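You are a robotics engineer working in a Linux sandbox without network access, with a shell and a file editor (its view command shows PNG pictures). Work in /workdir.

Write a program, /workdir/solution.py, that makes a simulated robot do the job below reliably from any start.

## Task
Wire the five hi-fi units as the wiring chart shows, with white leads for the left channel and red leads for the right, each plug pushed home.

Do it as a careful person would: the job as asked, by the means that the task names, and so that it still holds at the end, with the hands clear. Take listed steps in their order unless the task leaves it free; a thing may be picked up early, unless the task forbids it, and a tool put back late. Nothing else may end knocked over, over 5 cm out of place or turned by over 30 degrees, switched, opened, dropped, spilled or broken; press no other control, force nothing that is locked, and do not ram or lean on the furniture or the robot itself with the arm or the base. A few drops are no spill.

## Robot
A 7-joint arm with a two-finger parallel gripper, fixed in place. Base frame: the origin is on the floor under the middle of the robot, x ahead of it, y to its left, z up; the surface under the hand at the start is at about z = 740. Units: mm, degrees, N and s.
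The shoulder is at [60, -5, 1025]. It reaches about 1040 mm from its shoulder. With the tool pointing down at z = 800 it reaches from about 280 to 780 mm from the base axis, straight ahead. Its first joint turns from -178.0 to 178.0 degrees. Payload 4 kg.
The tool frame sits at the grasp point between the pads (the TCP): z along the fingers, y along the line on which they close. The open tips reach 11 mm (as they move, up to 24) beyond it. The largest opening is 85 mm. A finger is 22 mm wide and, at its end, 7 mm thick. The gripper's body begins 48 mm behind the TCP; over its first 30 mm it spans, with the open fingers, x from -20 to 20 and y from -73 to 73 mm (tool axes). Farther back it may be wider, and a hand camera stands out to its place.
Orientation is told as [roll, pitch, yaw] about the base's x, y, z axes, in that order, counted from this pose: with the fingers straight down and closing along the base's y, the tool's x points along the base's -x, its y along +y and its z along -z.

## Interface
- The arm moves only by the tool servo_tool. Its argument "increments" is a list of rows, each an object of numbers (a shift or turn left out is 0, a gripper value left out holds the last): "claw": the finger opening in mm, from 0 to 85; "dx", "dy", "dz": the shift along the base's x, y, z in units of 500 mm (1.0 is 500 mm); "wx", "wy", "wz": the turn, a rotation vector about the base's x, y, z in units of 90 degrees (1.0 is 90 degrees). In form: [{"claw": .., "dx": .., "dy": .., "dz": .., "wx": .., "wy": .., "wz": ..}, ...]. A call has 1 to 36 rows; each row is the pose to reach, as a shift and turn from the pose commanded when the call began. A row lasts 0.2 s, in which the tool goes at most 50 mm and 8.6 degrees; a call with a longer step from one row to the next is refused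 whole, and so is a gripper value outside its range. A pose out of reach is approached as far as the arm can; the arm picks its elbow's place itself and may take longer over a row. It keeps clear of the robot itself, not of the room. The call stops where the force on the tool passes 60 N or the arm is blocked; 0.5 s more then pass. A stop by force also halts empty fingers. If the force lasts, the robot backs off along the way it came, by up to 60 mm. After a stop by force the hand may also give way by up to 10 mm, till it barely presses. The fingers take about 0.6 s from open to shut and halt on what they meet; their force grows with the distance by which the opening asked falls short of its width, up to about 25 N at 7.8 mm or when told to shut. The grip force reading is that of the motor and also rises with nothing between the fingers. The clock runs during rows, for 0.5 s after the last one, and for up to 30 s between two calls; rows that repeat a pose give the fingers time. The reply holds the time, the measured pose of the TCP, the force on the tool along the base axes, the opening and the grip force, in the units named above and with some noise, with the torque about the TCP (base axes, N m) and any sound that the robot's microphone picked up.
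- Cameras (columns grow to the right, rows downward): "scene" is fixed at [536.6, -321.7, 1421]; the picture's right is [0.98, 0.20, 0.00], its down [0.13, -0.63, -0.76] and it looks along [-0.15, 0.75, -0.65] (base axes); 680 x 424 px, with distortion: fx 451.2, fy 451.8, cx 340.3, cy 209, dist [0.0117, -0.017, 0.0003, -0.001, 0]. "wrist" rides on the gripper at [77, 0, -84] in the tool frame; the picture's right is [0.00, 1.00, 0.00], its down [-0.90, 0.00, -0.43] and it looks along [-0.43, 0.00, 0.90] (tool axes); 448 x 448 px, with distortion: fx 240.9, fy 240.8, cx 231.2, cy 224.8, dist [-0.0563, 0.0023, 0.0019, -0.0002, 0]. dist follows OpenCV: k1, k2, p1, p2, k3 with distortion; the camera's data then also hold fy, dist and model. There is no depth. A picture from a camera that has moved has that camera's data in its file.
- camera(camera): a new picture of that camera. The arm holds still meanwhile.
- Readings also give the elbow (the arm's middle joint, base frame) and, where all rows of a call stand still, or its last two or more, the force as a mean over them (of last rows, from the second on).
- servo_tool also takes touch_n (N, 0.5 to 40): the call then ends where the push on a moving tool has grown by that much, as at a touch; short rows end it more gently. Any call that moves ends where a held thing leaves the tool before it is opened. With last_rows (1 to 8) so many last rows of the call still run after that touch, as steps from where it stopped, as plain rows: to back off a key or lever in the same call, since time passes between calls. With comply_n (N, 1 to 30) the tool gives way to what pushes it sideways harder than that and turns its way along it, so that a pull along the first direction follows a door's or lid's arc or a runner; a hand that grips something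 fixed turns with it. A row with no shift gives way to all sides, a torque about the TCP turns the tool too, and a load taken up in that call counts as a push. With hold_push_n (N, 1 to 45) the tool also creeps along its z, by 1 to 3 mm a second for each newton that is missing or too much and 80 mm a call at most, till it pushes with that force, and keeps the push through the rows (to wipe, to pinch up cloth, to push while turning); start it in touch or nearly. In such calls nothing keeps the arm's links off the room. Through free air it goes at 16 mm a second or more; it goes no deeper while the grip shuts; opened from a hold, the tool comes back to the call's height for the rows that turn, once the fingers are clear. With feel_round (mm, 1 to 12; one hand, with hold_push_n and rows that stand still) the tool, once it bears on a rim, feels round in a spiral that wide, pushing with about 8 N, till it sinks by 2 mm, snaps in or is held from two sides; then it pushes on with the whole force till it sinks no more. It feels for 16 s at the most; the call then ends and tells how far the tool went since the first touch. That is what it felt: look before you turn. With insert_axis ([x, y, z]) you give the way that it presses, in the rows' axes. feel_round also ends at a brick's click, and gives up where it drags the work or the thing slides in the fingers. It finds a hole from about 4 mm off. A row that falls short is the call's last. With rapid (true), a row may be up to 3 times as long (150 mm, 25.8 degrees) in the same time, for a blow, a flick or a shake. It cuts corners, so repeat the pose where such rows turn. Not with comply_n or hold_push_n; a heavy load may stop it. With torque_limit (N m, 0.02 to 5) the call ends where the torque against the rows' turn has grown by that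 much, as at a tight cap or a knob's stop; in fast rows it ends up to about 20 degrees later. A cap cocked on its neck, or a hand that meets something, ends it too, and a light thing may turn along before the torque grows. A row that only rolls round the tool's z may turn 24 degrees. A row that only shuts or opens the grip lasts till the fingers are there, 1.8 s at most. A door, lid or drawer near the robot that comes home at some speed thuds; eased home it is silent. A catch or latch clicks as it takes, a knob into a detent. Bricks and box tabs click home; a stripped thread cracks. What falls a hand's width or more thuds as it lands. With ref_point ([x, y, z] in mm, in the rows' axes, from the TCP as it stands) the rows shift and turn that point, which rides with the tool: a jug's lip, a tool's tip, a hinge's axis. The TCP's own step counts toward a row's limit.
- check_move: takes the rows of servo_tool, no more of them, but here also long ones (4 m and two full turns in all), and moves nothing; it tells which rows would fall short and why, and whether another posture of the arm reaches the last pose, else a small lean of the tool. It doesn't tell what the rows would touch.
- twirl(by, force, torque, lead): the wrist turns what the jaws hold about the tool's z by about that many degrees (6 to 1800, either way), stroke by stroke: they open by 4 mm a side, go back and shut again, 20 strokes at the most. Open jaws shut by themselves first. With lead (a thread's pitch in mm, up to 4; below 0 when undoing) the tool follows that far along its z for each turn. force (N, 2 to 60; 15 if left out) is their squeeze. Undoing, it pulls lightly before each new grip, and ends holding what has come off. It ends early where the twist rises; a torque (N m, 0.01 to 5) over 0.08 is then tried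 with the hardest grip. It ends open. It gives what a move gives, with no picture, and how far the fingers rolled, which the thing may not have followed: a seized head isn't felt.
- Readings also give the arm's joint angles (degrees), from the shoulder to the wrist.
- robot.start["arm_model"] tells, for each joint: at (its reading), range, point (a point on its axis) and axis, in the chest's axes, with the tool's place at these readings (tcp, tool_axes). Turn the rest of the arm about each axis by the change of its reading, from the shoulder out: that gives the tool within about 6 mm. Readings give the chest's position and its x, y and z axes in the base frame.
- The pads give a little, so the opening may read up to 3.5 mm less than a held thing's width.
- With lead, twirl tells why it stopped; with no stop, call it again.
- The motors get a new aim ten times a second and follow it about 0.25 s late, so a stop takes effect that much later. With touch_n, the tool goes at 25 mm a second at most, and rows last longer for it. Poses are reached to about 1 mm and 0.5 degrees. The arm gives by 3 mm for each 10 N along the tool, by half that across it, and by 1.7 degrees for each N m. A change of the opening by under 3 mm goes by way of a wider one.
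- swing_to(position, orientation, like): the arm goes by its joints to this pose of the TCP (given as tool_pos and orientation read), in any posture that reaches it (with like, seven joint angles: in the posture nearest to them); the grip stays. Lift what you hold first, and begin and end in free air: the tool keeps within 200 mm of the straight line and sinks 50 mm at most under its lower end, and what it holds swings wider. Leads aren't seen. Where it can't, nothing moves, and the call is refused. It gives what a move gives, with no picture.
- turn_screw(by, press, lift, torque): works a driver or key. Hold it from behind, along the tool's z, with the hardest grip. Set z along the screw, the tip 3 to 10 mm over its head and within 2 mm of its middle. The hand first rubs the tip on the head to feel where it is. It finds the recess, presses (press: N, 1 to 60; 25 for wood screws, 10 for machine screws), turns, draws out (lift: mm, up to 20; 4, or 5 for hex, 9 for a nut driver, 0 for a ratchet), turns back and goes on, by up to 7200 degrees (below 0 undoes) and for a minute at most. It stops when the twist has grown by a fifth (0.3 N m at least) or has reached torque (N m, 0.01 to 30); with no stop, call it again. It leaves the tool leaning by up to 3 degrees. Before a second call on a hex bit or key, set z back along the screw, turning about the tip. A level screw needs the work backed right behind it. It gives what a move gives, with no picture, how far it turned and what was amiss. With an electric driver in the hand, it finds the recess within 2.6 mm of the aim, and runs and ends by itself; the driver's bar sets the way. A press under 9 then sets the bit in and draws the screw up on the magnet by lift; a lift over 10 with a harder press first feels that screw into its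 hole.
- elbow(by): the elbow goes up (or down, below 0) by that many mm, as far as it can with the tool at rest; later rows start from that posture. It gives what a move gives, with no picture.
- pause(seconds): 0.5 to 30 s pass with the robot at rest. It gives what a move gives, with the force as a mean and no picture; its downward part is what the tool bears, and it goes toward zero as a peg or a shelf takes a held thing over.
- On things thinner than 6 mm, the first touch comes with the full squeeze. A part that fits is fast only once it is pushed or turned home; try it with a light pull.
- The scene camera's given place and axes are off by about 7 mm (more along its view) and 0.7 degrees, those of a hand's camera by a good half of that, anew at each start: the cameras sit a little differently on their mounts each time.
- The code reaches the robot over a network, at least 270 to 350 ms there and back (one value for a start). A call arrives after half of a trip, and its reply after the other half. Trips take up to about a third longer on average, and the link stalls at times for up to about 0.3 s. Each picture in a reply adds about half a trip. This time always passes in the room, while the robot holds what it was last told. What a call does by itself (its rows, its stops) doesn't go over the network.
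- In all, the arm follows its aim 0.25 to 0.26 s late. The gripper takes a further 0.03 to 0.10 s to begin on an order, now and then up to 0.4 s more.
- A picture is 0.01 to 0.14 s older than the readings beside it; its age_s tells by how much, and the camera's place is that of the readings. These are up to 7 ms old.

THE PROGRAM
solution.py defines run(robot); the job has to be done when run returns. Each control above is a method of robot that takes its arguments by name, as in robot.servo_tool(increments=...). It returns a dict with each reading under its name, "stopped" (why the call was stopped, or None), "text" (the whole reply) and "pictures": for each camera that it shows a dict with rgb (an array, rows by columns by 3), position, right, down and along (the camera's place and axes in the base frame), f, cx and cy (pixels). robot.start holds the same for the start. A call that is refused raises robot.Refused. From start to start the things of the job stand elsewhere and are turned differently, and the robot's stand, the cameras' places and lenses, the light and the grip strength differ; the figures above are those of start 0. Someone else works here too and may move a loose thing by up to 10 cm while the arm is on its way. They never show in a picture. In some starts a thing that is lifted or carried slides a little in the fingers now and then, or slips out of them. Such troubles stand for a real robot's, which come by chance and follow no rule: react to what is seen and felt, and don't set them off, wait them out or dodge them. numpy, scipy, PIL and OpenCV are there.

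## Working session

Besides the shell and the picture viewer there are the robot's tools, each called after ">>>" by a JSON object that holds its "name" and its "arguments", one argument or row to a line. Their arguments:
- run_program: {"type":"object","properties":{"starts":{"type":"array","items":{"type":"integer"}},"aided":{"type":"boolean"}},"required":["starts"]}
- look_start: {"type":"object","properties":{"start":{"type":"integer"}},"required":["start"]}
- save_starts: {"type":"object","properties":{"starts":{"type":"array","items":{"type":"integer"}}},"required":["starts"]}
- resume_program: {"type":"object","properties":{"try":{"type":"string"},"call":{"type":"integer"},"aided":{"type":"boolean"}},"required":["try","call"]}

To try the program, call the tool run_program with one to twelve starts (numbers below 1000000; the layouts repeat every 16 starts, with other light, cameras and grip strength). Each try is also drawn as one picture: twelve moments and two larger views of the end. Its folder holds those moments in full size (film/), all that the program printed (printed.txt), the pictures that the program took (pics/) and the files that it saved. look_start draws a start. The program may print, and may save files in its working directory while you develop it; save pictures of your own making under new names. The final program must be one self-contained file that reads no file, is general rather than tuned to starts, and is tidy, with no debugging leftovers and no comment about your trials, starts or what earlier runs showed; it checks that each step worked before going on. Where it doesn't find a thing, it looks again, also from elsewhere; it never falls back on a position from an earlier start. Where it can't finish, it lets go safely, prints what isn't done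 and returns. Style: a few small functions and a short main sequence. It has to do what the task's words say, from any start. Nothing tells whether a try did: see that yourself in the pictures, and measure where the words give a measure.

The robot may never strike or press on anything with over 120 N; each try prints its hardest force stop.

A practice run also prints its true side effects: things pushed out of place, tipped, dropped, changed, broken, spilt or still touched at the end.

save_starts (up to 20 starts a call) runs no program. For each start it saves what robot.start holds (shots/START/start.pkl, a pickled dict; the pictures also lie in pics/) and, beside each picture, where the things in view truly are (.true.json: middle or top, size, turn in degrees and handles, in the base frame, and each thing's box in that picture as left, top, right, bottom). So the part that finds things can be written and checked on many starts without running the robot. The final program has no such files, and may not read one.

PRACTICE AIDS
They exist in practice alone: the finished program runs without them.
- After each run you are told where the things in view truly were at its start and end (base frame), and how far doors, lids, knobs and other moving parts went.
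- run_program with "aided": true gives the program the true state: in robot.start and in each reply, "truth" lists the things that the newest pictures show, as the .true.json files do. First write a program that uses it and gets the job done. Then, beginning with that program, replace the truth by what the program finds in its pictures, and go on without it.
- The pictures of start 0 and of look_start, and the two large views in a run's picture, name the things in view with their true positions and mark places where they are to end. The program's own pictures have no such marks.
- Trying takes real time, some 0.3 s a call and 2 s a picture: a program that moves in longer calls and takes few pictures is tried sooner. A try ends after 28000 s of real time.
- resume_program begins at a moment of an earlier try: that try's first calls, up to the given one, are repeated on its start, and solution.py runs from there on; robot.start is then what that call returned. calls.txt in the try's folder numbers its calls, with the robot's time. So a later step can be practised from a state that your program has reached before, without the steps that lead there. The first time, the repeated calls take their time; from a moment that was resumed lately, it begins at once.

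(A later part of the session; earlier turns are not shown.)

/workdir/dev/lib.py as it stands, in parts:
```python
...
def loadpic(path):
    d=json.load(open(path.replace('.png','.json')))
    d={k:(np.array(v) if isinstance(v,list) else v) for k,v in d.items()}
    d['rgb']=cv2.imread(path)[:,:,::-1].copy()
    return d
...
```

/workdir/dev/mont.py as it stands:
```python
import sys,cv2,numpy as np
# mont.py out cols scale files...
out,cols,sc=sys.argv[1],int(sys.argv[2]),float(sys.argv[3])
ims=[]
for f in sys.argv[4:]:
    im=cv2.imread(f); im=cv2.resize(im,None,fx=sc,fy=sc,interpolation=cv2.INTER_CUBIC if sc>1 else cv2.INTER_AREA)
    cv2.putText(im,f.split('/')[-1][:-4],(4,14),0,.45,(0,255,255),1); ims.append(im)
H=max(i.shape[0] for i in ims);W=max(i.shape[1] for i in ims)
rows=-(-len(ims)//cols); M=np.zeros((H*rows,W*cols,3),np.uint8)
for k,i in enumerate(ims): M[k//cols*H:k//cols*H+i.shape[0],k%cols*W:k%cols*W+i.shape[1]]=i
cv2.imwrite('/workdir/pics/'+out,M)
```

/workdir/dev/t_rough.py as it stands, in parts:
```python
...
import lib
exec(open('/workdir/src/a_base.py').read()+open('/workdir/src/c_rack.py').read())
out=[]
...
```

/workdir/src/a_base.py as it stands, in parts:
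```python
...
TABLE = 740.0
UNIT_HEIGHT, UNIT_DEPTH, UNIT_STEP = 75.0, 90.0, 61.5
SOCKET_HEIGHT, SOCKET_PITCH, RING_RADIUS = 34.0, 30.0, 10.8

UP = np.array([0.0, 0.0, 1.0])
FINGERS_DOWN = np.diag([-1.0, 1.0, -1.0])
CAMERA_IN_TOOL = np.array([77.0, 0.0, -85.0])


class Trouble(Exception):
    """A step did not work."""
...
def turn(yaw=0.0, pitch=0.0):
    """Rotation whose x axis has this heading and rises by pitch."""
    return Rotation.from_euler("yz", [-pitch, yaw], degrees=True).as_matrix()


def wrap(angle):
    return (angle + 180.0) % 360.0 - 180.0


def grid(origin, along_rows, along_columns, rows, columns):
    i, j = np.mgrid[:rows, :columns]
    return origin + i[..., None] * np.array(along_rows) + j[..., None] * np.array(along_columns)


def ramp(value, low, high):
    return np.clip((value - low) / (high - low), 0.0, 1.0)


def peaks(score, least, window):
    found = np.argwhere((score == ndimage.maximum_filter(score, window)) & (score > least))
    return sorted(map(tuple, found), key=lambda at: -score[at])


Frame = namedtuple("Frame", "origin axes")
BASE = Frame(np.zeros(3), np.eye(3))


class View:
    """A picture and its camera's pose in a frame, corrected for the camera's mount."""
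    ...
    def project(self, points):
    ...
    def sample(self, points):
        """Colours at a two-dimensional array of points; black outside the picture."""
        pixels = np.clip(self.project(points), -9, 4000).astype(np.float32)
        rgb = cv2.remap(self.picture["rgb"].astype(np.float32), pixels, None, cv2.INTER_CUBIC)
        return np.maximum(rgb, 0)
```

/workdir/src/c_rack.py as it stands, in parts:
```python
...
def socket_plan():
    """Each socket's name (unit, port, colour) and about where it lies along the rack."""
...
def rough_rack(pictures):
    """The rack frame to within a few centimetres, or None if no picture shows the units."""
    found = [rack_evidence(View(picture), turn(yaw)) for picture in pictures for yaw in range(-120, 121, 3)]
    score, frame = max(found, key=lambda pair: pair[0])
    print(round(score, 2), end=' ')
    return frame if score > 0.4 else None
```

View /workdir/pics/m.png

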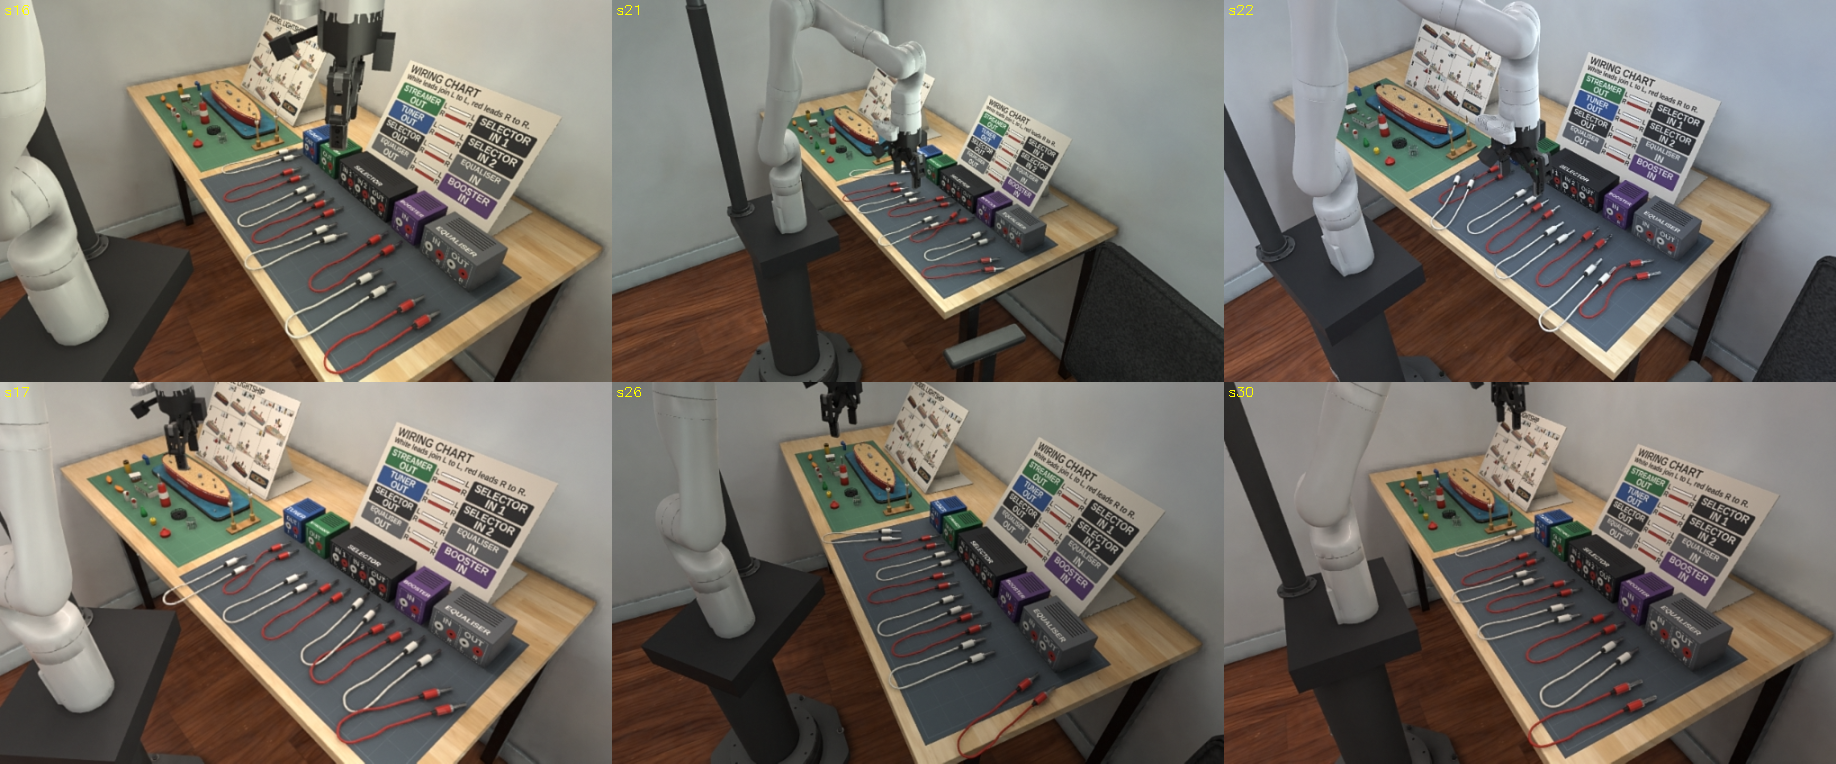

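```bash
cd /workdir; python3 - <<'E'
s=open('src/a_base.py').read()
s=s.replace('''FINGERS_DOWN = np.diag([-1.0, 1.0, -1.0])
CAMERA_IN_TOOL = np.array([77.0, 0.0, -85.0])
''','''CAMERA_ON_HAND = np.array([-77.0, 0.0, 85.0])
''')
s=s.replace('''Frame = namedtuple("Frame", "origin axes")
BASE = Frame(np.zeros(3), np.eye(3))
''','''def heading(vector):
    return np.degrees(np.arctan2(vector[1], vector[0]))


Pose = namedtuple("Pose", "origin axes")
BASE = Pose(np.zeros(3), np.eye(3))


def shifted(pose, by):
    return Pose(pose.origin + by, pose.axes)


def compose(outer, inner):
    return Pose(outer.origin + outer.axes @ inner.origin, outer.axes @ inner.axes)


def inverse(pose):
    return Pose(-pose.origin @ pose.axes, pose.axes.T)
''')
open('src/a_base.py','w').write(s)
s=open('src/c_rack.py').read()
s=s.replace('Frame(','Pose(').replace("    print(round(score, 2), end=' ')\n","").replace('score > 0.4 ','score > 0.36 ')
s+='''def centre_ring(view, centre):
    """Fits the rim of a socket's coloured ring: its middle in space, or None if it is not round."""
    angles = np.radians(np.arange(0, 360, 7.5))
    spokes = np.column_stack([0 * angles, np.cos(angles), np.sin(angles)])
    basis = np.column_stack([np.ones_like(angles), spokes[:, 1:], np.cos(2 * angles), np.sin(2 * angles)])
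    radii = np.arange(7.5, 14.5, 0.125)
    for _ in range(3):
        level = view.sample(centre + spokes[:, None] * radii[:, None])[..., 0]
        fall = -ndimage.gaussian_filter1d(level, 3, axis=1, order=1)
        fall = np.maximum(fall - 0.5 * fall.max(1, keepdims=True), 0) + 1e-9
        rim = fall @ radii / fall.sum(1)
        shape = np.linalg.lstsq(basis, rim, rcond=None)[0]
        centre = view.eye + (centre + [0, shape[1], shape[2]] - view.eye) * RING_RADIUS / shape[0]
    return centre if np.std(basis @ shape - rim) < 0.3 else None


def find_rings(view, planes):
    """(middle, colour) of the socket rings that the view shows near these planes x = const."""
    radius = np.hypot(*np.mgrid[-15:16, -15:16])
    pattern = (ramp(radius, 3.2, 4.2) - 0.75 * ramp(radius, RING_RADIUS - 0.5, RING_RADIUS + 0.5))
    guesses, rings = [], []
    for x in planes:
        face = grid([x, view.eye[1] - 250, TABLE - 15], UP, [0, 1, 0], 100, 500)
        match = cv2.matchTemplate(view.sample(face)[..., 0].copy(), pattern.astype(np.float32), cv2.TM_CCOEFF_NORMED)
        guesses += [(match[i, j], face[i + 15, j + 15]) for i, j in peaks(match, 0.7, 11)]
    for _, guess in sorted(guesses, key=lambda pair: -pair[0]):
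        if all(np.linalg.norm(view.project(guess) - view.project(ring)) > 8 for ring, _ in rings):
            centre = centre_ring(view, guess)
            if centre is not None:
                r, g, _ = view.sample(centre + np.array([[[0, 7.0, 0], [0, -7.0, 0]]]))[0].mean(0)
                rings.append((centre, "red" if r > 1.7 * g else "white"))
    return rings


def rack_from_rings(rings):
    """The rack frame that lays the plan of the sockets onto these rings."""
    points = np.array([point for point, _ in rings])
    line = least_squares(lambda k: np.polyval(k, points[:, 1]) - points[:, 0], [0, 0], loss="cauchy", f_scale=3).x
    axes = turn(-np.degrees(np.arctan(line[0])))
    along = points @ axes[:, 1]

    def misfit(shift):
        return sum(min(min(abs(y + shift - seen) for name, y in socket_plan().items() if name[2] == colour), 10)
                   for seen, (_, colour) in zip(along, rings))

    shift = min(np.arange(-150, 150.0), key=misfit)
    return Pose(axes @ [line[1] * axes[0, 0], shift, 0], axes)


def adjust(sightings, frame):
    """From rings seen in many pictures: the rack frame, the camera's mount and the sockets."""
    plan = socket_plan()

    def unpack(v):
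        rack = compose(frame, Pose(np.array([v[6], 0, 0]), turn(v[7])))
        return rack, v[:6], {name: np.array([0, y, v[8]]) for name, y in zip(plan, v[9:])}

    def misses(v):
        rack, mount, sockets = unpack(v)
        errors = [View(picture, rack, mount).project(np.array([sockets[name] for name in seen])) - list(seen.values())
                  for picture, seen in sightings if seen]
        return np.concatenate([np.ravel(np.vstack(errors)), v[:3] / 40, v[3:6] / 4])

    fit = least_squares(misses, [0.0] * 8 + [TABLE + SOCKET_HEIGHT, *plan.values()], loss="soft_l1", f_scale=0.3)
    if np.median(abs(fit.fun)) > 0.4:
        raise Trouble("the views of the sockets do not agree")
    return unpack(fit.x)


def name_rings(view, planes):
    """Where in the picture the view shows each socket."""
    return {name: view.project(point) for point, colour in find_rings(view, planes)
            for name, y in socket_plan().items()
            if name[2] == colour and abs(point[1] - y) < 13 and abs(point[0]) < 15}


def view_sockets(arm, y, yaw, pitch):
    axes = turn(yaw, pitch)
    eye = [0, y, TABLE + SOCKET_HEIGHT] - 190 * axes @ turn(0, -69)[:, 0]
    arm.travel(Pose(eye - axes @ CAMERA_ON_HAND, axes))
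    return arm.look().picture


def measure_sockets(arm):
    """Looks along the rack from many sides; sets the arm's frame and camera mount, returns the sockets."""
    pictures = [view_sockets(arm, y, 0, 32) for y in (-210, 0, 210)]
    rings = [ring for picture in pictures for ring in find_rings(View(picture, arm.frame), range(-50, 51, 10))]
    if len(rings) < 8:
        raise Trouble("too few sockets are in sight")
    arm.frame = compose(arm.frame, rack_from_rings(rings))
    rounds = [[(150, -22, 5), (90, 22, 32), (0, 0, 0), (-90, -22, 32), (-150, 22, 5)],
              [(-260, 0, 25), (-110, 0, 25), (110, 0, 25), (260, 0, 25)]]
    for stations in rounds:
        pictures += [view_sockets(arm, *station) for station in stations]
        sightings = [(picture, name_rings(View(picture, arm.frame), (-6, 0, 6))) for picture in pictures]
        if all(any(name in seen for _, seen in sightings) for name in socket_plan()):
            arm.frame, arm.mount, sockets = adjust(sightings, arm.frame)
            return sockets
    raise Trouble("some sockets are not in sight")


'''
open('src/c_rack.py','w').write(s)
E
cat > src/b_arm.py <<'E'
# ---------------------------------------------------------------- the arm

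class Arm:
    """Moves the hand to poses in a frame. The hand's x points away from its camera, its z up the tool."""

    def __init__(self, robot):
        self.robot, self.reading = robot, robot.start
        self.frame, self.mount = BASE, np.zeros(6)

    @property
    def pose(self):
        axes = Rotation.from_euler("xyz", self.reading["orientation"], degrees=True).as_matrix()
        return compose(inverse(self.frame), Pose(np.array(self.reading["tool_pos"]), axes))

    @property
    def gap(self):
        return self.reading["finger_gap"]

    @property
    def force(self):
        return np.array(self.reading.get("mean force", self.reading["contact_force"])) @ self.frame.axes

    def look(self):
        return View(self.robot.camera(camera="wrist")["pictures"]["wrist"], self.frame, self.mount)

    def row(self, pose):
        shift = self.frame.axes @ (pose.origin - self.pose.origin) / 500
        spin = self.frame.axes @ Rotation.from_matrix(pose.axes @ self.pose.axes.T).as_rotvec(degrees=True) / 90
        return dict(zip(("dx", "dy", "dz", "wx", "wy", "wz"), map(float, [*shift, *spin])))

    def reaches(self, *poses):
        return "every row is in reach" in self.robot.check_move(increments=[self.row(p) for p in poses])["text"]

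    def move(self, *poses, claw=None, step=40.0, rest=2, **options):
        """Goes through the poses on straight lines; tells whether it got there without a stop."""
        path = []
        for a, b in zip((self.pose, *poses), poses):
            spin = Rotation.from_matrix(b.axes @ a.axes.T).as_rotvec(degrees=True)
            count = int(max(np.linalg.norm(b.origin - a.origin) / step, np.linalg.norm(spin) / 7)) + 1
            path += [Pose(a.origin + (b.origin - a.origin) * share,
                          Rotation.from_rotvec(spin * share, degrees=True).as_matrix() @ a.axes)
                     for share in np.arange(1, count + 1) / count]
        while True:
            part, path = path[:30], path[30:]
            rows = [self.row(pose) for pose in part or [self.pose]]
            rows += rows[-1:] * (max(rest, 2) if path else rest)
            if claw is not None:
                rows = [dict(row, claw=float(claw)) for row in rows]
            self.reading = self.robot.servo_tool(increments=rows, **options)
            if self.reading["stopped"] or not path:
                return not self.reading["stopped"]

    def settle(self, pose, within=0.5):
        for _ in range(3):
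            if np.linalg.norm(self.pose.origin - pose.origin) > within:
                self.move(pose)

    def swing(self, pose, side):
        """Goes to a pose in free air with the elbow out to one side, which sets how far the wrist may turn."""
        goal = compose(self.frame, pose)
        bearing = heading(goal.origin - [60, 0, 0])
        twist = wrap(heading(goal.axes[:, 0]) - bearing)
        like = [bearing + 28 * side, 40, 40 * side, 100, -50 * side, 45, np.clip(twist - 135 * side, -160, 160)]
        try:
            self.reading = self.robot.swing_to(
                position=goal.origin.tolist(), like=[float(angle) for angle in like],
                orientation=Rotation.from_matrix(goal.axes).as_euler("xyz", degrees=True).tolist())
        except self.robot.Refused as why:
            print('REFUSED', why)
            return False
        return not self.reading["stopped"]

    def travel(self, pose, then=(), claw=None):
        """Takes the empty hand to a pose in free air, in a posture from which it reaches the poses that follow."""
        if not self.reaches(pose, *then):
            goal = compose(self.frame, pose)
            side = 1 if wrap(heading(goal.axes[:, 0]) - heading(goal.origin - [60, 0, 0])) > 0 else -1
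            self.move(self.aloft(self.pose))
            if not any(self.swing(self.aloft(pose), s) and self.reaches(pose, *then) for s in (side, -side)):
                raise Trouble("a pose is out of reach")
        if not self.move(pose, claw=claw, rest=3):
            raise Trouble("the arm was stopped on its way")

    @staticmethod
    def aloft(pose):
        x, y, z = pose.origin
        return Pose(np.array([min(x, -110.0), y, max(z, TABLE + 200)]), turn(heading(pose.axes[:, 0]), 8))


E
cat > dev/log.py <<'E'
# ---- development only: logs calls
import pickle as _pk, time as _tm
class _Log:
    def __init__(s,r): s._r=r; s.start=r.start; s.Refused=r.Refused; s.n=0; s.pics=[]
    def __getattr__(s,k):
        f=getattr(s._r,k)
        def g(**a):
            t=_tm.time(); r=f(**a)
            if k!='check_move': s.n+=1
            if k=='camera': s.pics.append(s.n); print('  #%d pic'%s.n)
            elif k=='check_move':
                if 'every row' not in r['text']: print('  check:',r['text'].replace('\n',' | ')[:300])
            else:
                x=[l for l in r['text'].split('\n') if l.startswith(('stopped','heard')) or ':' not in l or l.split(':')[0] not in ('time_s','tool_pos','orientation','contact_force','torque','finger_gap','gripper_force','joint angles','elbow',"joints allow a turn about the tool's z of",'chest position','chest axes','mean force')]
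                print('  #%d %s t=%.0f'%(s.n,k,r['time_s']),r['tool_pos'],r['orientation'],'F',r.get('mean force',r['contact_force']),'gap',r['finger_gap'],'q',[int(q) for q in r['joint angles']],' | '.join(x)[:200])
            return r
        return g
E
cat src/a_base.py src/b_arm.py src/c_rack.py dev/log.py > solution.py; cat >> solution.py <<'E'
def run(robot):
    robot=_Log(robot); arm=Arm(robot)
    arm.frame=rough_rack(list(robot.start['pictures'].values()))
    print('rough',arm.frame.origin.round(1),heading(arm.frame.axes[:,0]))
    arm.travel(Pose(np.array([-150,0,1000.]),turn(0,0)))
    sockets=measure_sockets(arm)
    print('RACK',arm.frame.origin.round(1),round(heading(arm.frame.axes[:,0]),2),'mount',arm.mount.round(2),'z',round(list(sockets.values())[0][2],2),(np.array([s[1] for s in sockets.values()])-list(socket_plan().values())).round(1))
    V=[]
    for y in (-240,0,240):
        arm.travel(Pose(np.array([-150,y,960.]),turn(0,0))); V.append(arm.look().picture)
    for y in (330,110,-110,-330):
        arm.travel(Pose(np.array([-60,y,880.]),turn(0,5))); V.append(arm.look().picture)
    _pk.dump(dict(frame=tuple(arm.frame),mount=arm.mount,sockets=sockets,V=V),open('d.pkl','wb'))
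E
```

```text
(no output)
```

>>> {"name": "run_program", "arguments": {
  "starts": [9,0]
}}

```text
start 9: the program crashed; ended at 55 s after 38 calls; force stops 0; side effects: none; picture: runs/007_start9/film.png
truly, at the start (base frame, mm): white jack lead middle [284.0, -322.0, 743.0]; white jack plug middle [384.0, -395.0, 747.0], turned 44.0 degrees; white jack plug middle [355.0, -423.0, 747.0], turned 44.0 degrees; red jack lead middle [263.0, -404.0, 743.0]; red jack plug middle [354.0, -489.0, 747.0], turned 37.0 degrees; red jack plug middle [322.0, -514.0, 747.0], turned 37.0 degrees; white jack lead middle [550.0, -234.0, 743.0]; white jack plug middle [645.0, -318.0, 747.0], turned 30.0 degrees; white jack plug middle [610.0, -338.0, 747.0], turned 30.0 degrees; red jack lead middle [439.0, -264.0, 743.0]; red jack plug middle [499.0, -373.0, 747.0], turned 19.0 degrees; red jack plug middle [461.0, -386.0, 747.0], turned 19.0 degrees; white jack lead middle [170.0, -449.0, 743.0]; white jack plug middle [272.0, -520.0, 747.0], turned 46.0 degrees; white jack plug middle [244.0, -549.0, 747.0], turned 46.0 degrees; red jack lead middle [114.0, -497.0, 743.0]
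truly, at the end (base frame, mm): white jack lead middle [284.0, -322.0, 743.0]; white jack plug middle [384.0, -395.0, 747.0], turned 44.0 degrees; white jack plug middle [355.0, -423.0, 747.0], turned 44.0 degrees; red jack lead middle [263.0, -404.0, 743.0]; red jack plug middle [354.0, -489.0, 747.0], turned 37.0 degrees; red jack plug middle [322.0, -514.0, 747.0], turned 37.0 degrees; white jack lead middle [550.0, -234.0, 743.0]; white jack plug middle [645.0, -318.0, 747.0], turned 30.0 degrees; white jack plug middle [610.0, -338.0, 747.0], turned 30.0 degrees; red jack lead middle [439.0, -264.0, 743.0]; red jack plug middle [499.0, -373.0, 747.0], turned 19.0 degrees; red jack plug middle [461.0, -386.0, 747.0], turned 19.0 degrees; white jack lead middle [170.0, -449.0, 743.0]; white jack plug middle [272.0, -520.0, 747.0], turned 46.0 degrees; white jack plug middle [244.0, -549.0, 747.0], turned 46.0 degrees; red jack lead middle [114.0, -497.0, 743.0]
rough [ 345.1 -531.7    0. ] -45.00000000000001
  #1 servo_tool t=9 [238.7, -427.2, 1000.2] [0.1, -0.1, -44.7] F [-0.08, -0.27, -0.19] gap 85.2 q [-42, 25, 38, 86, -16, 73, -141] 
  #2 servo_tool t=12 [169.5, -648.9, 855.7] [0.1, -31.7, -45.3] F [0.01, -0.53, -0.3] gap 85.2 q [-81, 45, 15, 86, -57, 39, -92] 
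  #3 pic
  #4 servo_tool t=15 [313.8, -501.9, 856.5] [-0.2, -32.1, -45.0] F [-0.06, 0.0, -0.09] gap 85.2 q [-68, 33, 2, 112, -71, 15, -87] 
  #5 pic
  #6 servo_tool t=19 [465.1, -355.1, 859.6] [0.0, -32.2, -45.0] F [0.11, -0.08, -0.22] gap 85.2 q [-55, 32, -21, 118, -85, -13, -95] 
  #7 pic
  #8 servo_tool t=25 [434.3, -431.8, 867.7] [0.4, -4.8, -61.2] F [-0.31, -0.16, 0.27] gap 85.2 q [-71, 48, -43, 79, -142, -61, -39] 
  #9 pic
  #10 servo_tool t=29 [355.9, -465.4, 855.4] [-0.1, -32.1, -17.4] F [-0.19, 0.06, -0.07] gap 85.2 q [-108, 54, -62, 105, -126, -27, 7] 
  #11 pic
  #12 servo_tool t=32 [346.5, -553.8, 867.4] [0.1, -0.2, -39.1] F [-0.18, -0.46, 0.16] gap 85.2 q [-81, 60, -49, 58, -137, -77, 0] 
  #13 pic
  #14 servo_tool t=36 [260.7, -581.1, 857.8] [-0.1, -31.7, -61.3] F [0.02, 0.01, -0.2] gap 85.2 q [-96, 42, -33, 102, -120, -16, -39] 
  #15 pic
  #16 servo_tool t=40 [246.0, -663.0, 866.4] [-0.1, -5.3, -17.4] F [0.19, -0.09, 0.05] gap 85.2 q [-91, 69, -61, 39, -127, -84, 39] 
  #17 pic
  #18 servo_tool t=44 [149.5, -730.2, 861.0] [0.3, -24.7, -39.2] F [-0.36, -0.23, -0.03] gap 85.2 q [-110, 71, -66, 51, -131, -62, 29] 
  #19 pic
  #20 servo_tool t=48 [247.4, -613.6, 861.3] [-0.1, -25.1, -39.3] F [0.28, 0.13, -0.25] gap 85.2 q [-110, 59, -62, 83, -127, -45, 3] 
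  #21 pic
  #22 servo_tool t=51 [383.1, -442.7, 862.2] [-0.1, -25.1, -39.3] F [0.31, 0.41, -0.08] gap 85.2 q [-90, 42, -50, 107, -120, -28, -33] 
  #23 pic
  #24 servo_tool t=54 [478.9, -324.9, 861.2] [-0.1, -25.1, -39.3] F [0.32, 0.25, 0.15] gap 85.2 q [-65, 36, -41, 111, -112, -27, -62] 
  #25 pic
Traceback (most recent call last):
  File "solution.py", line 366, in run
    sockets=measure_sockets(arm)
  File "solution.py", line 341, in measure_sockets
    raise Trouble("some sockets are not in sight")
<run_path>.Trouble: some sockets are not in sight

start 0: the program ran to its end; ended at 118 s after 56 calls; force stops 0; side effects: none; picture: runs/007_start0/film.png
truly, at the start (base frame, mm): white jack lead middle [288.0, 383.0, 743.0]; white jack plug middle [354.0, 488.0, 747.0], turned 139.0 degrees; white jack plug middle [384.0, 462.0, 747.0], turned 139.0 degrees; red jack lead middle [342.0, 338.0, 743.0]; red jack plug middle [413.0, 440.0, 747.0], turned 137.0 degrees; red jack plug middle [442.0, 412.0, 747.0], turned 135.0 degrees; white jack lead middle [171.0, 574.0, 743.0]; white jack plug middle [257.0, 664.0, 747.0], turned 127.0 degrees; red jack lead middle [224.0, 463.0, 743.0]; red jack plug middle [299.0, 562.0, 747.0], turned 134.0 degrees; red jack plug middle [326.0, 533.0, 747.0], turned 134.0 degrees; white jack lead middle [357.0, 255.0, 743.0]; white jack plug middle [436.0, 348.0, 747.0], turned 134.0 degrees; white jack plug middle [461.0, 322.0, 747.0], turned 127.0 degrees; red jack lead middle [495.0, 236.0, 743.0]; red jack plug middle [558.0, 344.0, 747.0], turned 140.0 degrees
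truly, at the end (base frame, mm): white jack lead middle [288.0, 383.0, 743.0]; white jack plug middle [354.0, 488.0, 747.0], turned 139.0 degrees; white jack plug middle [384.0, 462.0, 747.0], turned 139.0 degrees; red jack lead middle [342.0, 338.0, 743.0]; red jack plug middle [413.0, 440.0, 747.0], turned 137.0 degrees; red jack plug middle [442.0, 412.0, 747.0], turned 135.0 degrees; white jack lead middle [171.0, 574.0, 743.0]; white jack plug middle [257.0, 664.0, 747.0], turned 127.0 degrees; white jack plug middle [281.0, 632.0, 747.0], turned 127.0 degrees; red jack lead middle [224.0, 463.0, 743.0]; red jack plug middle [299.0, 562.0, 747.0], turned 134.0 degrees; red jack plug middle [326.0, 533.0, 747.0], turned 134.0 degrees; white jack lead middle [357.0, 255.0, 743.0]; white jack plug middle [436.0, 348.0, 747.0], turned 134.0 degrees; white jack plug middle [461.0, 322.0, 747.0], turned 127.0 degrees; red jack lead middle [495.0, 236.0, 743.0]
l short: row 1 (row 1: joint 7 at its end (1 is at the shoulder); short by 11.0 mm and 6.0 degrees; another posture of the arm reaches the last pose)
  #16 servo_tool t=39 [499.4, 321.8, 940.4] [0.1, -8.3, 23.7] F [-0.39, -0.31, 0.97] gap 85.2 q [16, 36, -35, 83, 26, 60, 146] 
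  #17 swing_to t=53 [552.2, 268.8, 940.0] [-0.2, -8.0, 67.6] F [0.0, -0.2, -0.3] gap 85.2 q [46, 37, 37, 79, -30, 66, -117] 
  #18 servo_tool t=55 [629.7, 348.2, 866.4] [0.4, -5.1, 67.1] F [0.37, 0.49, -0.28] gap 85.2 q [42, 57, 34, 52, -33, 74, -126] 
  #19 pic
RACK [523.5 452.9   0. ] 45.01 mount [-0.09  3.11 -0.7  -0.18  0.06  0.04] z 775.63 [0.4 0.4 0.9 0.5 0.5 0.4 0.5 0.5 0.6 0.5 0.4 0.3 0.4 0.3 0.3 0.2]
  #20 servo_tool t=61 [587.6, 176.2, 960.7] [-0.1, 0.1, 45.0] F [-0.33, -0.5, 0.37] gap 85.2 q [40, 41, 43, 70, -27, 78, -133] 
  #21 pic
  #22 servo_tool t=65 [417.3, 347.7, 959.0] [-0.1, 0.1, 45.1] F [-0.29, 0.45, 0.16] gap 85.2 q [70, 34, 44, 84, -24, 71, -158] 
  #23 pic
  #24 servo_tool t=68 [247.6, 515.5, 960.4] [-0.1, 0.1, 45.1] F [-0.35, 0.16, 0.53] gap 85.2 q [100, 47, 64, 72, -41, 84, -175] 
  #25 pic
  check: would fall short: row 1 (row 1: joint 7 at its end (1 is at the shoulder); short by 31.0 mm and 1.0 degrees; another posture of the arm reaches the last pose)
  #26 servo_tool t=71 [248.5, 515.6, 960.9] [0.3, -8.0, 45.1] F [-0.03, -0.03, -0.18] gap 85.2 q [107, 44, 67, 82, -41, 72, -173] 
  #27 swing_to t=88 [212.9, 608.8, 940.7] [0.2, -8.1, 45.2] F [-0.2, -0.2, -0.6] gap 85.2 q [71, 44, -13, 62, 14, 68, 139] 
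  #28 servo_tool t=90 [247.4, 643.8, 880.1] [-0.2, -4.7, 44.9] F [0.15, 0.41, -0.26] gap 85.2 q [69, 55, -13, 49, 14, 72, 143] 
  #29 pic
  #30 servo_tool t=93 [402.1, 487.8, 878.4] [0.1, -5.1, 44.9] F [0.0, -0.25, -0.13] gap 85.2 q [47, 44, -15, 73, 14, 58, 160] 
  #31 pic
  #32 servo_tool t=97 [560.2, 331.5, 881.3] [-0.2, -5.1, 45.0] F [0.15, -0.23, -0.11] gap 85.2 q [15, 49, -36, 71, 30, 63, 171] 
  #33 pic
  check: would fall short: row 1 (row 1: joint 7 at its end (1 is at the shoulder); short by 41.0 mm and 0.0 degrees; another posture of the arm reaches the last pose)
  #34 servo_tool t=99 [524.3, 296.0, 939.0] [-0.1, -7.8, 45.0] F [-0.85, -0.29, 0.4] gap 85.2 q [5, 40, -46, 81, 31, 62, 169] 
  #35 swing_to t=115 [678.9, 141.3, 939.6] [0.0, -8.1, 45.0] F [0.9, 0.0, 0.3] gap 85.2 q [24, 46, 30, 61, -28, 72, -130] 
  #36 servo_tool t=117 [714.1, 177.9, 880.7] [0.1, -4.8, 45.0] F [0.25, 0.34, -0.09] gap 85.2 q [24, 57, 29, 47, -28, 76, -136] 
  #37 pic
```

```bash
cd /workdir; cat > dev/t_rings.py <<'E'
import sys,time,glob; sys.path.insert(0,'/workdir/dev')
import lib
exec(open('/workdir/src/a_base.py').read()+open('/workdir/src/c_rack.py').read())
F=sorted(glob.glob('/workdir/runs/007_start9/pics/*wrist.png'))[1:4]
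fr=Pose(np.array([345.1,-531.7,0]),turn(-45))
rings=[]
for f in F:
    t=time.time();r=find_rings(View(lib.loadpic(f),fr),range(-50,51,10)); rings+=r
    print(f,time.time()-t)
    for p,c in sorted(r,key=lambda x:x[0][1]): print('  ',p.round(1),c)
p=rack_from_rings(rings); print(p.origin,heading(p.axes[:,0]))
E
python3 dev/t_rings.py; python3 dev/mont.py m.png 4 1 $(ls runs/007_start9/pics/*wrist.png | head -8)
```

```text
/workdir/runs/007_start9/pics/007_wrist.png 0.6822566986083984
   [  30.3 -302.8  769.7] red
   [  31.  -272.6  769.4] white
   [  29.7 -241.9  770.3] red
   [  30.8 -211.5  769.8] white
   [  31.  -148.9  769.8] red
   [  30.9 -118.5  770.1] white
   [ 30.6 -56.3 770.4] red
   [-44.1 -37.6 772.5] white
   [-44.1 -28.9 772.5] white
   [-44.1 -27.9 751.3] white
   [ 30.9 -25.6 770.4] white
   [-44.1 -25.1 757.1] white
   [-24.9 -24.1 773.5] white
   [  4.  -13.5 795.6] white
   [  4.   -5.8 797.5] white
   [ 13.7  -5.8 797.5] white
   [ -5.6  -3.9 767.7] white
   [ -5.6  -1.9 796.6] white
   [  4.   -1.9 776.4] white
   [  4.    1.9 800.4] white
   [ 32.9   1.9 808.1] white
   [ -5.6   3.8 804.3] white
   [ 13.7   8.6 779.2] white
   [  4.   10.6 775.4] white
   [ 32.9  11.5 795.6] white
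   [ 32.9  11.5 806.2] white
   [ 13.7  17.3 779.2] white
   [ 32.9  18.3 798.5] white
   [ 32.9  18.3 812. ] white
/workdir/runs/007_start9/pics/010_wrist.png 0.6546428203582764
   [  30.5 -152.2  769.6] red
   [  30.2 -121.5  769.9] white
   [ 30.7 -59.3 769.8] red
   [ 30.8 -28.8 769.9] white
   [ 31.4   1.7 769.5] red
   [ 30.9  32.3 770. ] white
   [ 31.   62.8 770.1] red
   [ 31.1  93.3 770.2] white
   [-53.8 142.3 808.1] white
   [-53.8 147.1 810. ] white
   [ 29.9 154.9 771.1] red
   [-44.2 163.5 786.9] white
   [-24.9 179.8 780.2] white
   [ -5.7 185.6 806.2] white
   [ 31.  186.3 770.5] white
   [  3.9 189.5 807.2] white
   [  3.9 202.  786. ] white
   [  3.9 202.  792.7] white
   [ 23.2 202.  809.1] white
   [ -5.7 204.9 812. ] white
   [  3.9 204.9 807.2] white
   [ -5.7 206.8 755.2] white
   [ -5.7 207.7 792.7] white
   [ -5.7 209.7 798.5] white
   [  3.9 210.6 798.5] white
   [  3.9 211.6 790.8] white
   [  3.9 215.4 781.2] white
   [ 32.8 222.2 806.2] white
   [ 42.5 222.2 809.1] white
   [ 13.6 225.1 747.5] white
/workdir/runs/007_start9/pics/014_wrist.png 0.4277172088623047
   [ 30.3  28.9 769.3] white
   [ 30.3  59.3 769.4] red
   [ 29.1  90.6 770.3] white
   [ 29.3 152.6 770.4] red
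   [ 30.4 182.7 769.8] white
   [ 30.1 245.1 770.2] red
   [ 30.3 275.5 770.1] white
   [-53.7 357.2 800.5] white
   [-53.7 367.8 782.2] white
   [-24.8 375.5 809.2] white
   [-53.7 376.5 766.8] white
   [-24.8 379.4 799.6] white
   [-44.1 380.3 783.2] white
   [-53.7 381.3 756.2] white
   [-53.7 385.2 760.1] white
   [-44.1 388.1 783.2] white
   [-44.1 390.  798.6] white
   [-34.5 390.9 769.7] white
   [-44.1 391.9 769.7] white
   [-15.2 394.8 812.1] white
   [ -5.6 394.8 807.3] white
   [-34.5 395.8 753.4] white
   [-15.2 396.7 781.3] white
   [-15.2 402.5 810.2] white
   [  4.1 404.4 794.8] white
   [-15.2 406.3 768.8] white
   [-15.2 414.  803.4] white
   [ -5.6 419.8 791.9] white
   [ -5.6 421.7 749.5] white
   [ -5.6 421.7 771.6] white
   [ 23.3 421.7 792.8] white
   [ 13.7 423.7 812.1] white
   [ 42.6 426.6 812.1] white
   [ 13.7 432.3 810.2] white
   [ 42.6 435.2 795.7] white
   [ 42.6 435.2 803.4] white
[ 20.27220661 -13.41504892   0.        ] 4.607048619921948
```

View /workdir/pics/m.png

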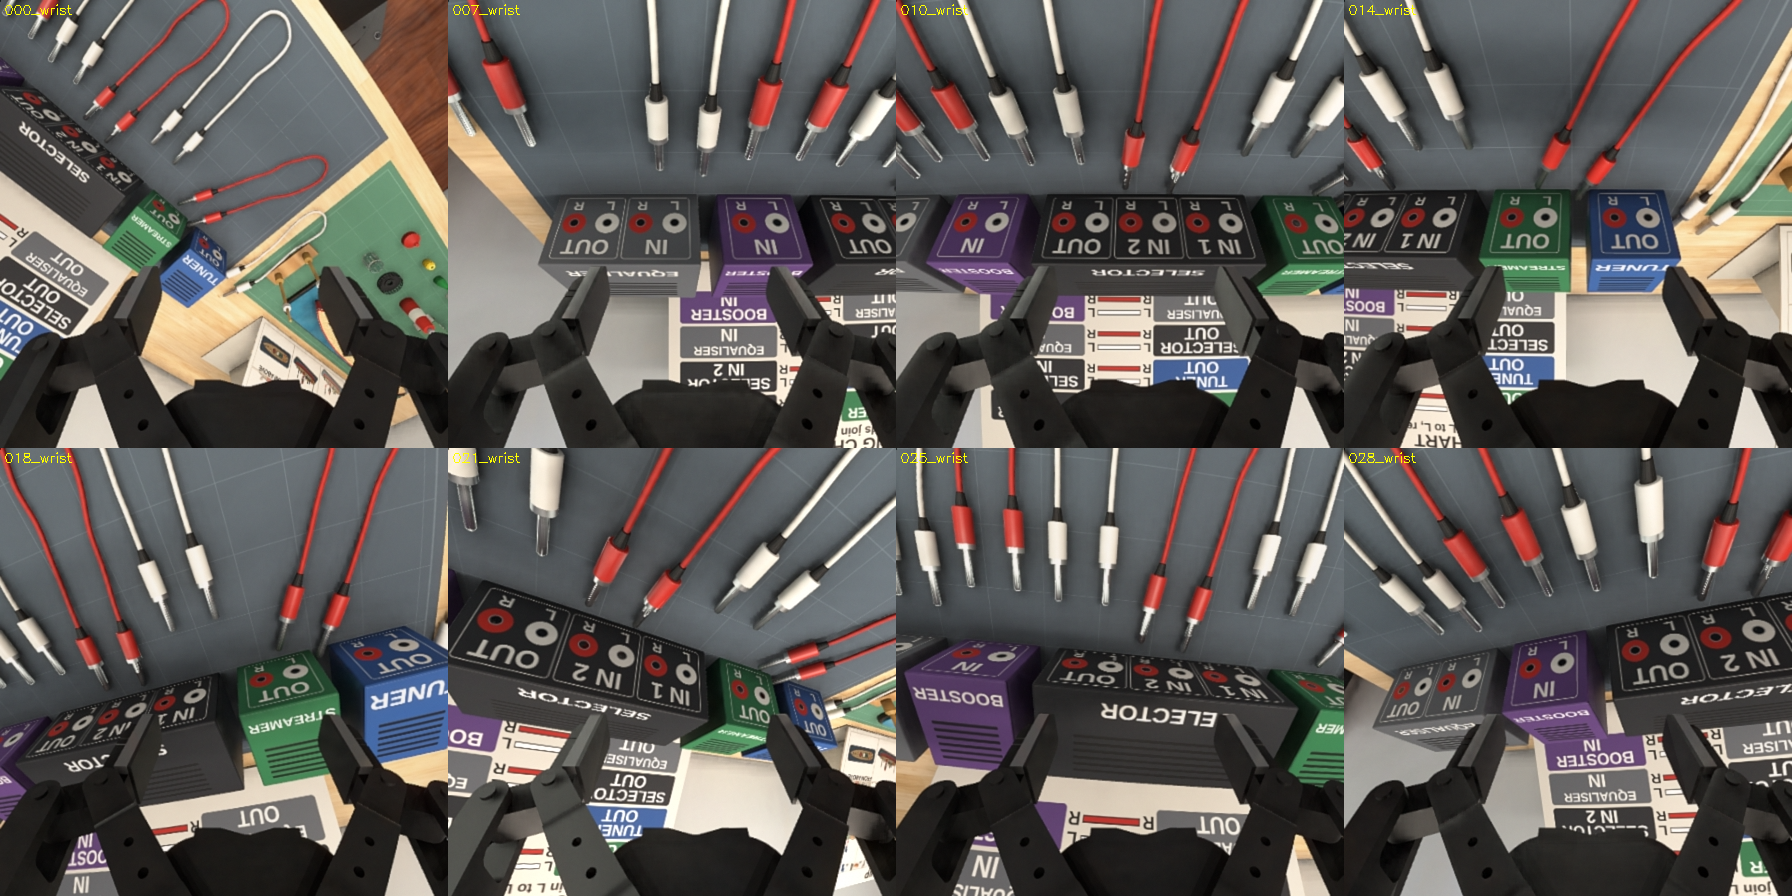

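```bash
cd /workdir; python3 - <<'E'
s=open('src/c_rack.py').read()
s=s.replace('''    return centre if np.std(basis @ shape - rim) < 0.3 else None''','''    return centre if np.std(basis @ shape - rim) < 0.3 and np.median(np.ptp(level, axis=1)) > 10 else None''')
open('src/c_rack.py','w').write(s)
s=open('src/a_base.py').read()
s=s.replace('34.0, 30.0, 10.8','34.0, 30.0, 10.65')
open('src/a_base.py','w').write(s)
s=open('dev/log.py').read()
s=s.replace('class _Log:','''_f=open('log.txt','w',buffering=1); say=print
def print(*a,**k): say(*a,**k,file=_f)
class _Log:''')
open('dev/log.py','w').write(s)
E
cat src/a_base.py src/b_arm.py src/c_rack.py dev/log.py > solution.py; cat >> solution.py <<'E'
def run(robot):
    robot=_Log(robot); arm=Arm(robot)
    arm.frame=rough_rack(list(robot.start['pictures'].values()))
    print('rough',arm.frame.origin.round(1),heading(arm.frame.axes[:,0]))
    arm.travel(Pose(np.array([-150,0,1000.]),turn(0,0)))
    sockets=measure_sockets(arm)
    say('RACK',arm.frame.origin.round(1),round(heading(arm.frame.axes[:,0]),2),'mount',arm.mount.round(2),'z',round(list(sockets.values())[0][2],2))
    V=[]
    for y in (-240,0,240):
        arm.travel(Pose(np.array([-150,y,960.]),turn(0,0))); V.append(arm.look().picture)
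    for y in (330,110,-110,-330):
        arm.travel(Pose(np.array([-60,y,880.]),turn(0,5))); V.append(arm.look().picture)
    _pk.dump(dict(frame=tuple(arm.frame),mount=arm.mount,sockets=sockets,V=V),open('d.pkl','wb'))
E
```

```text
(no output)
```

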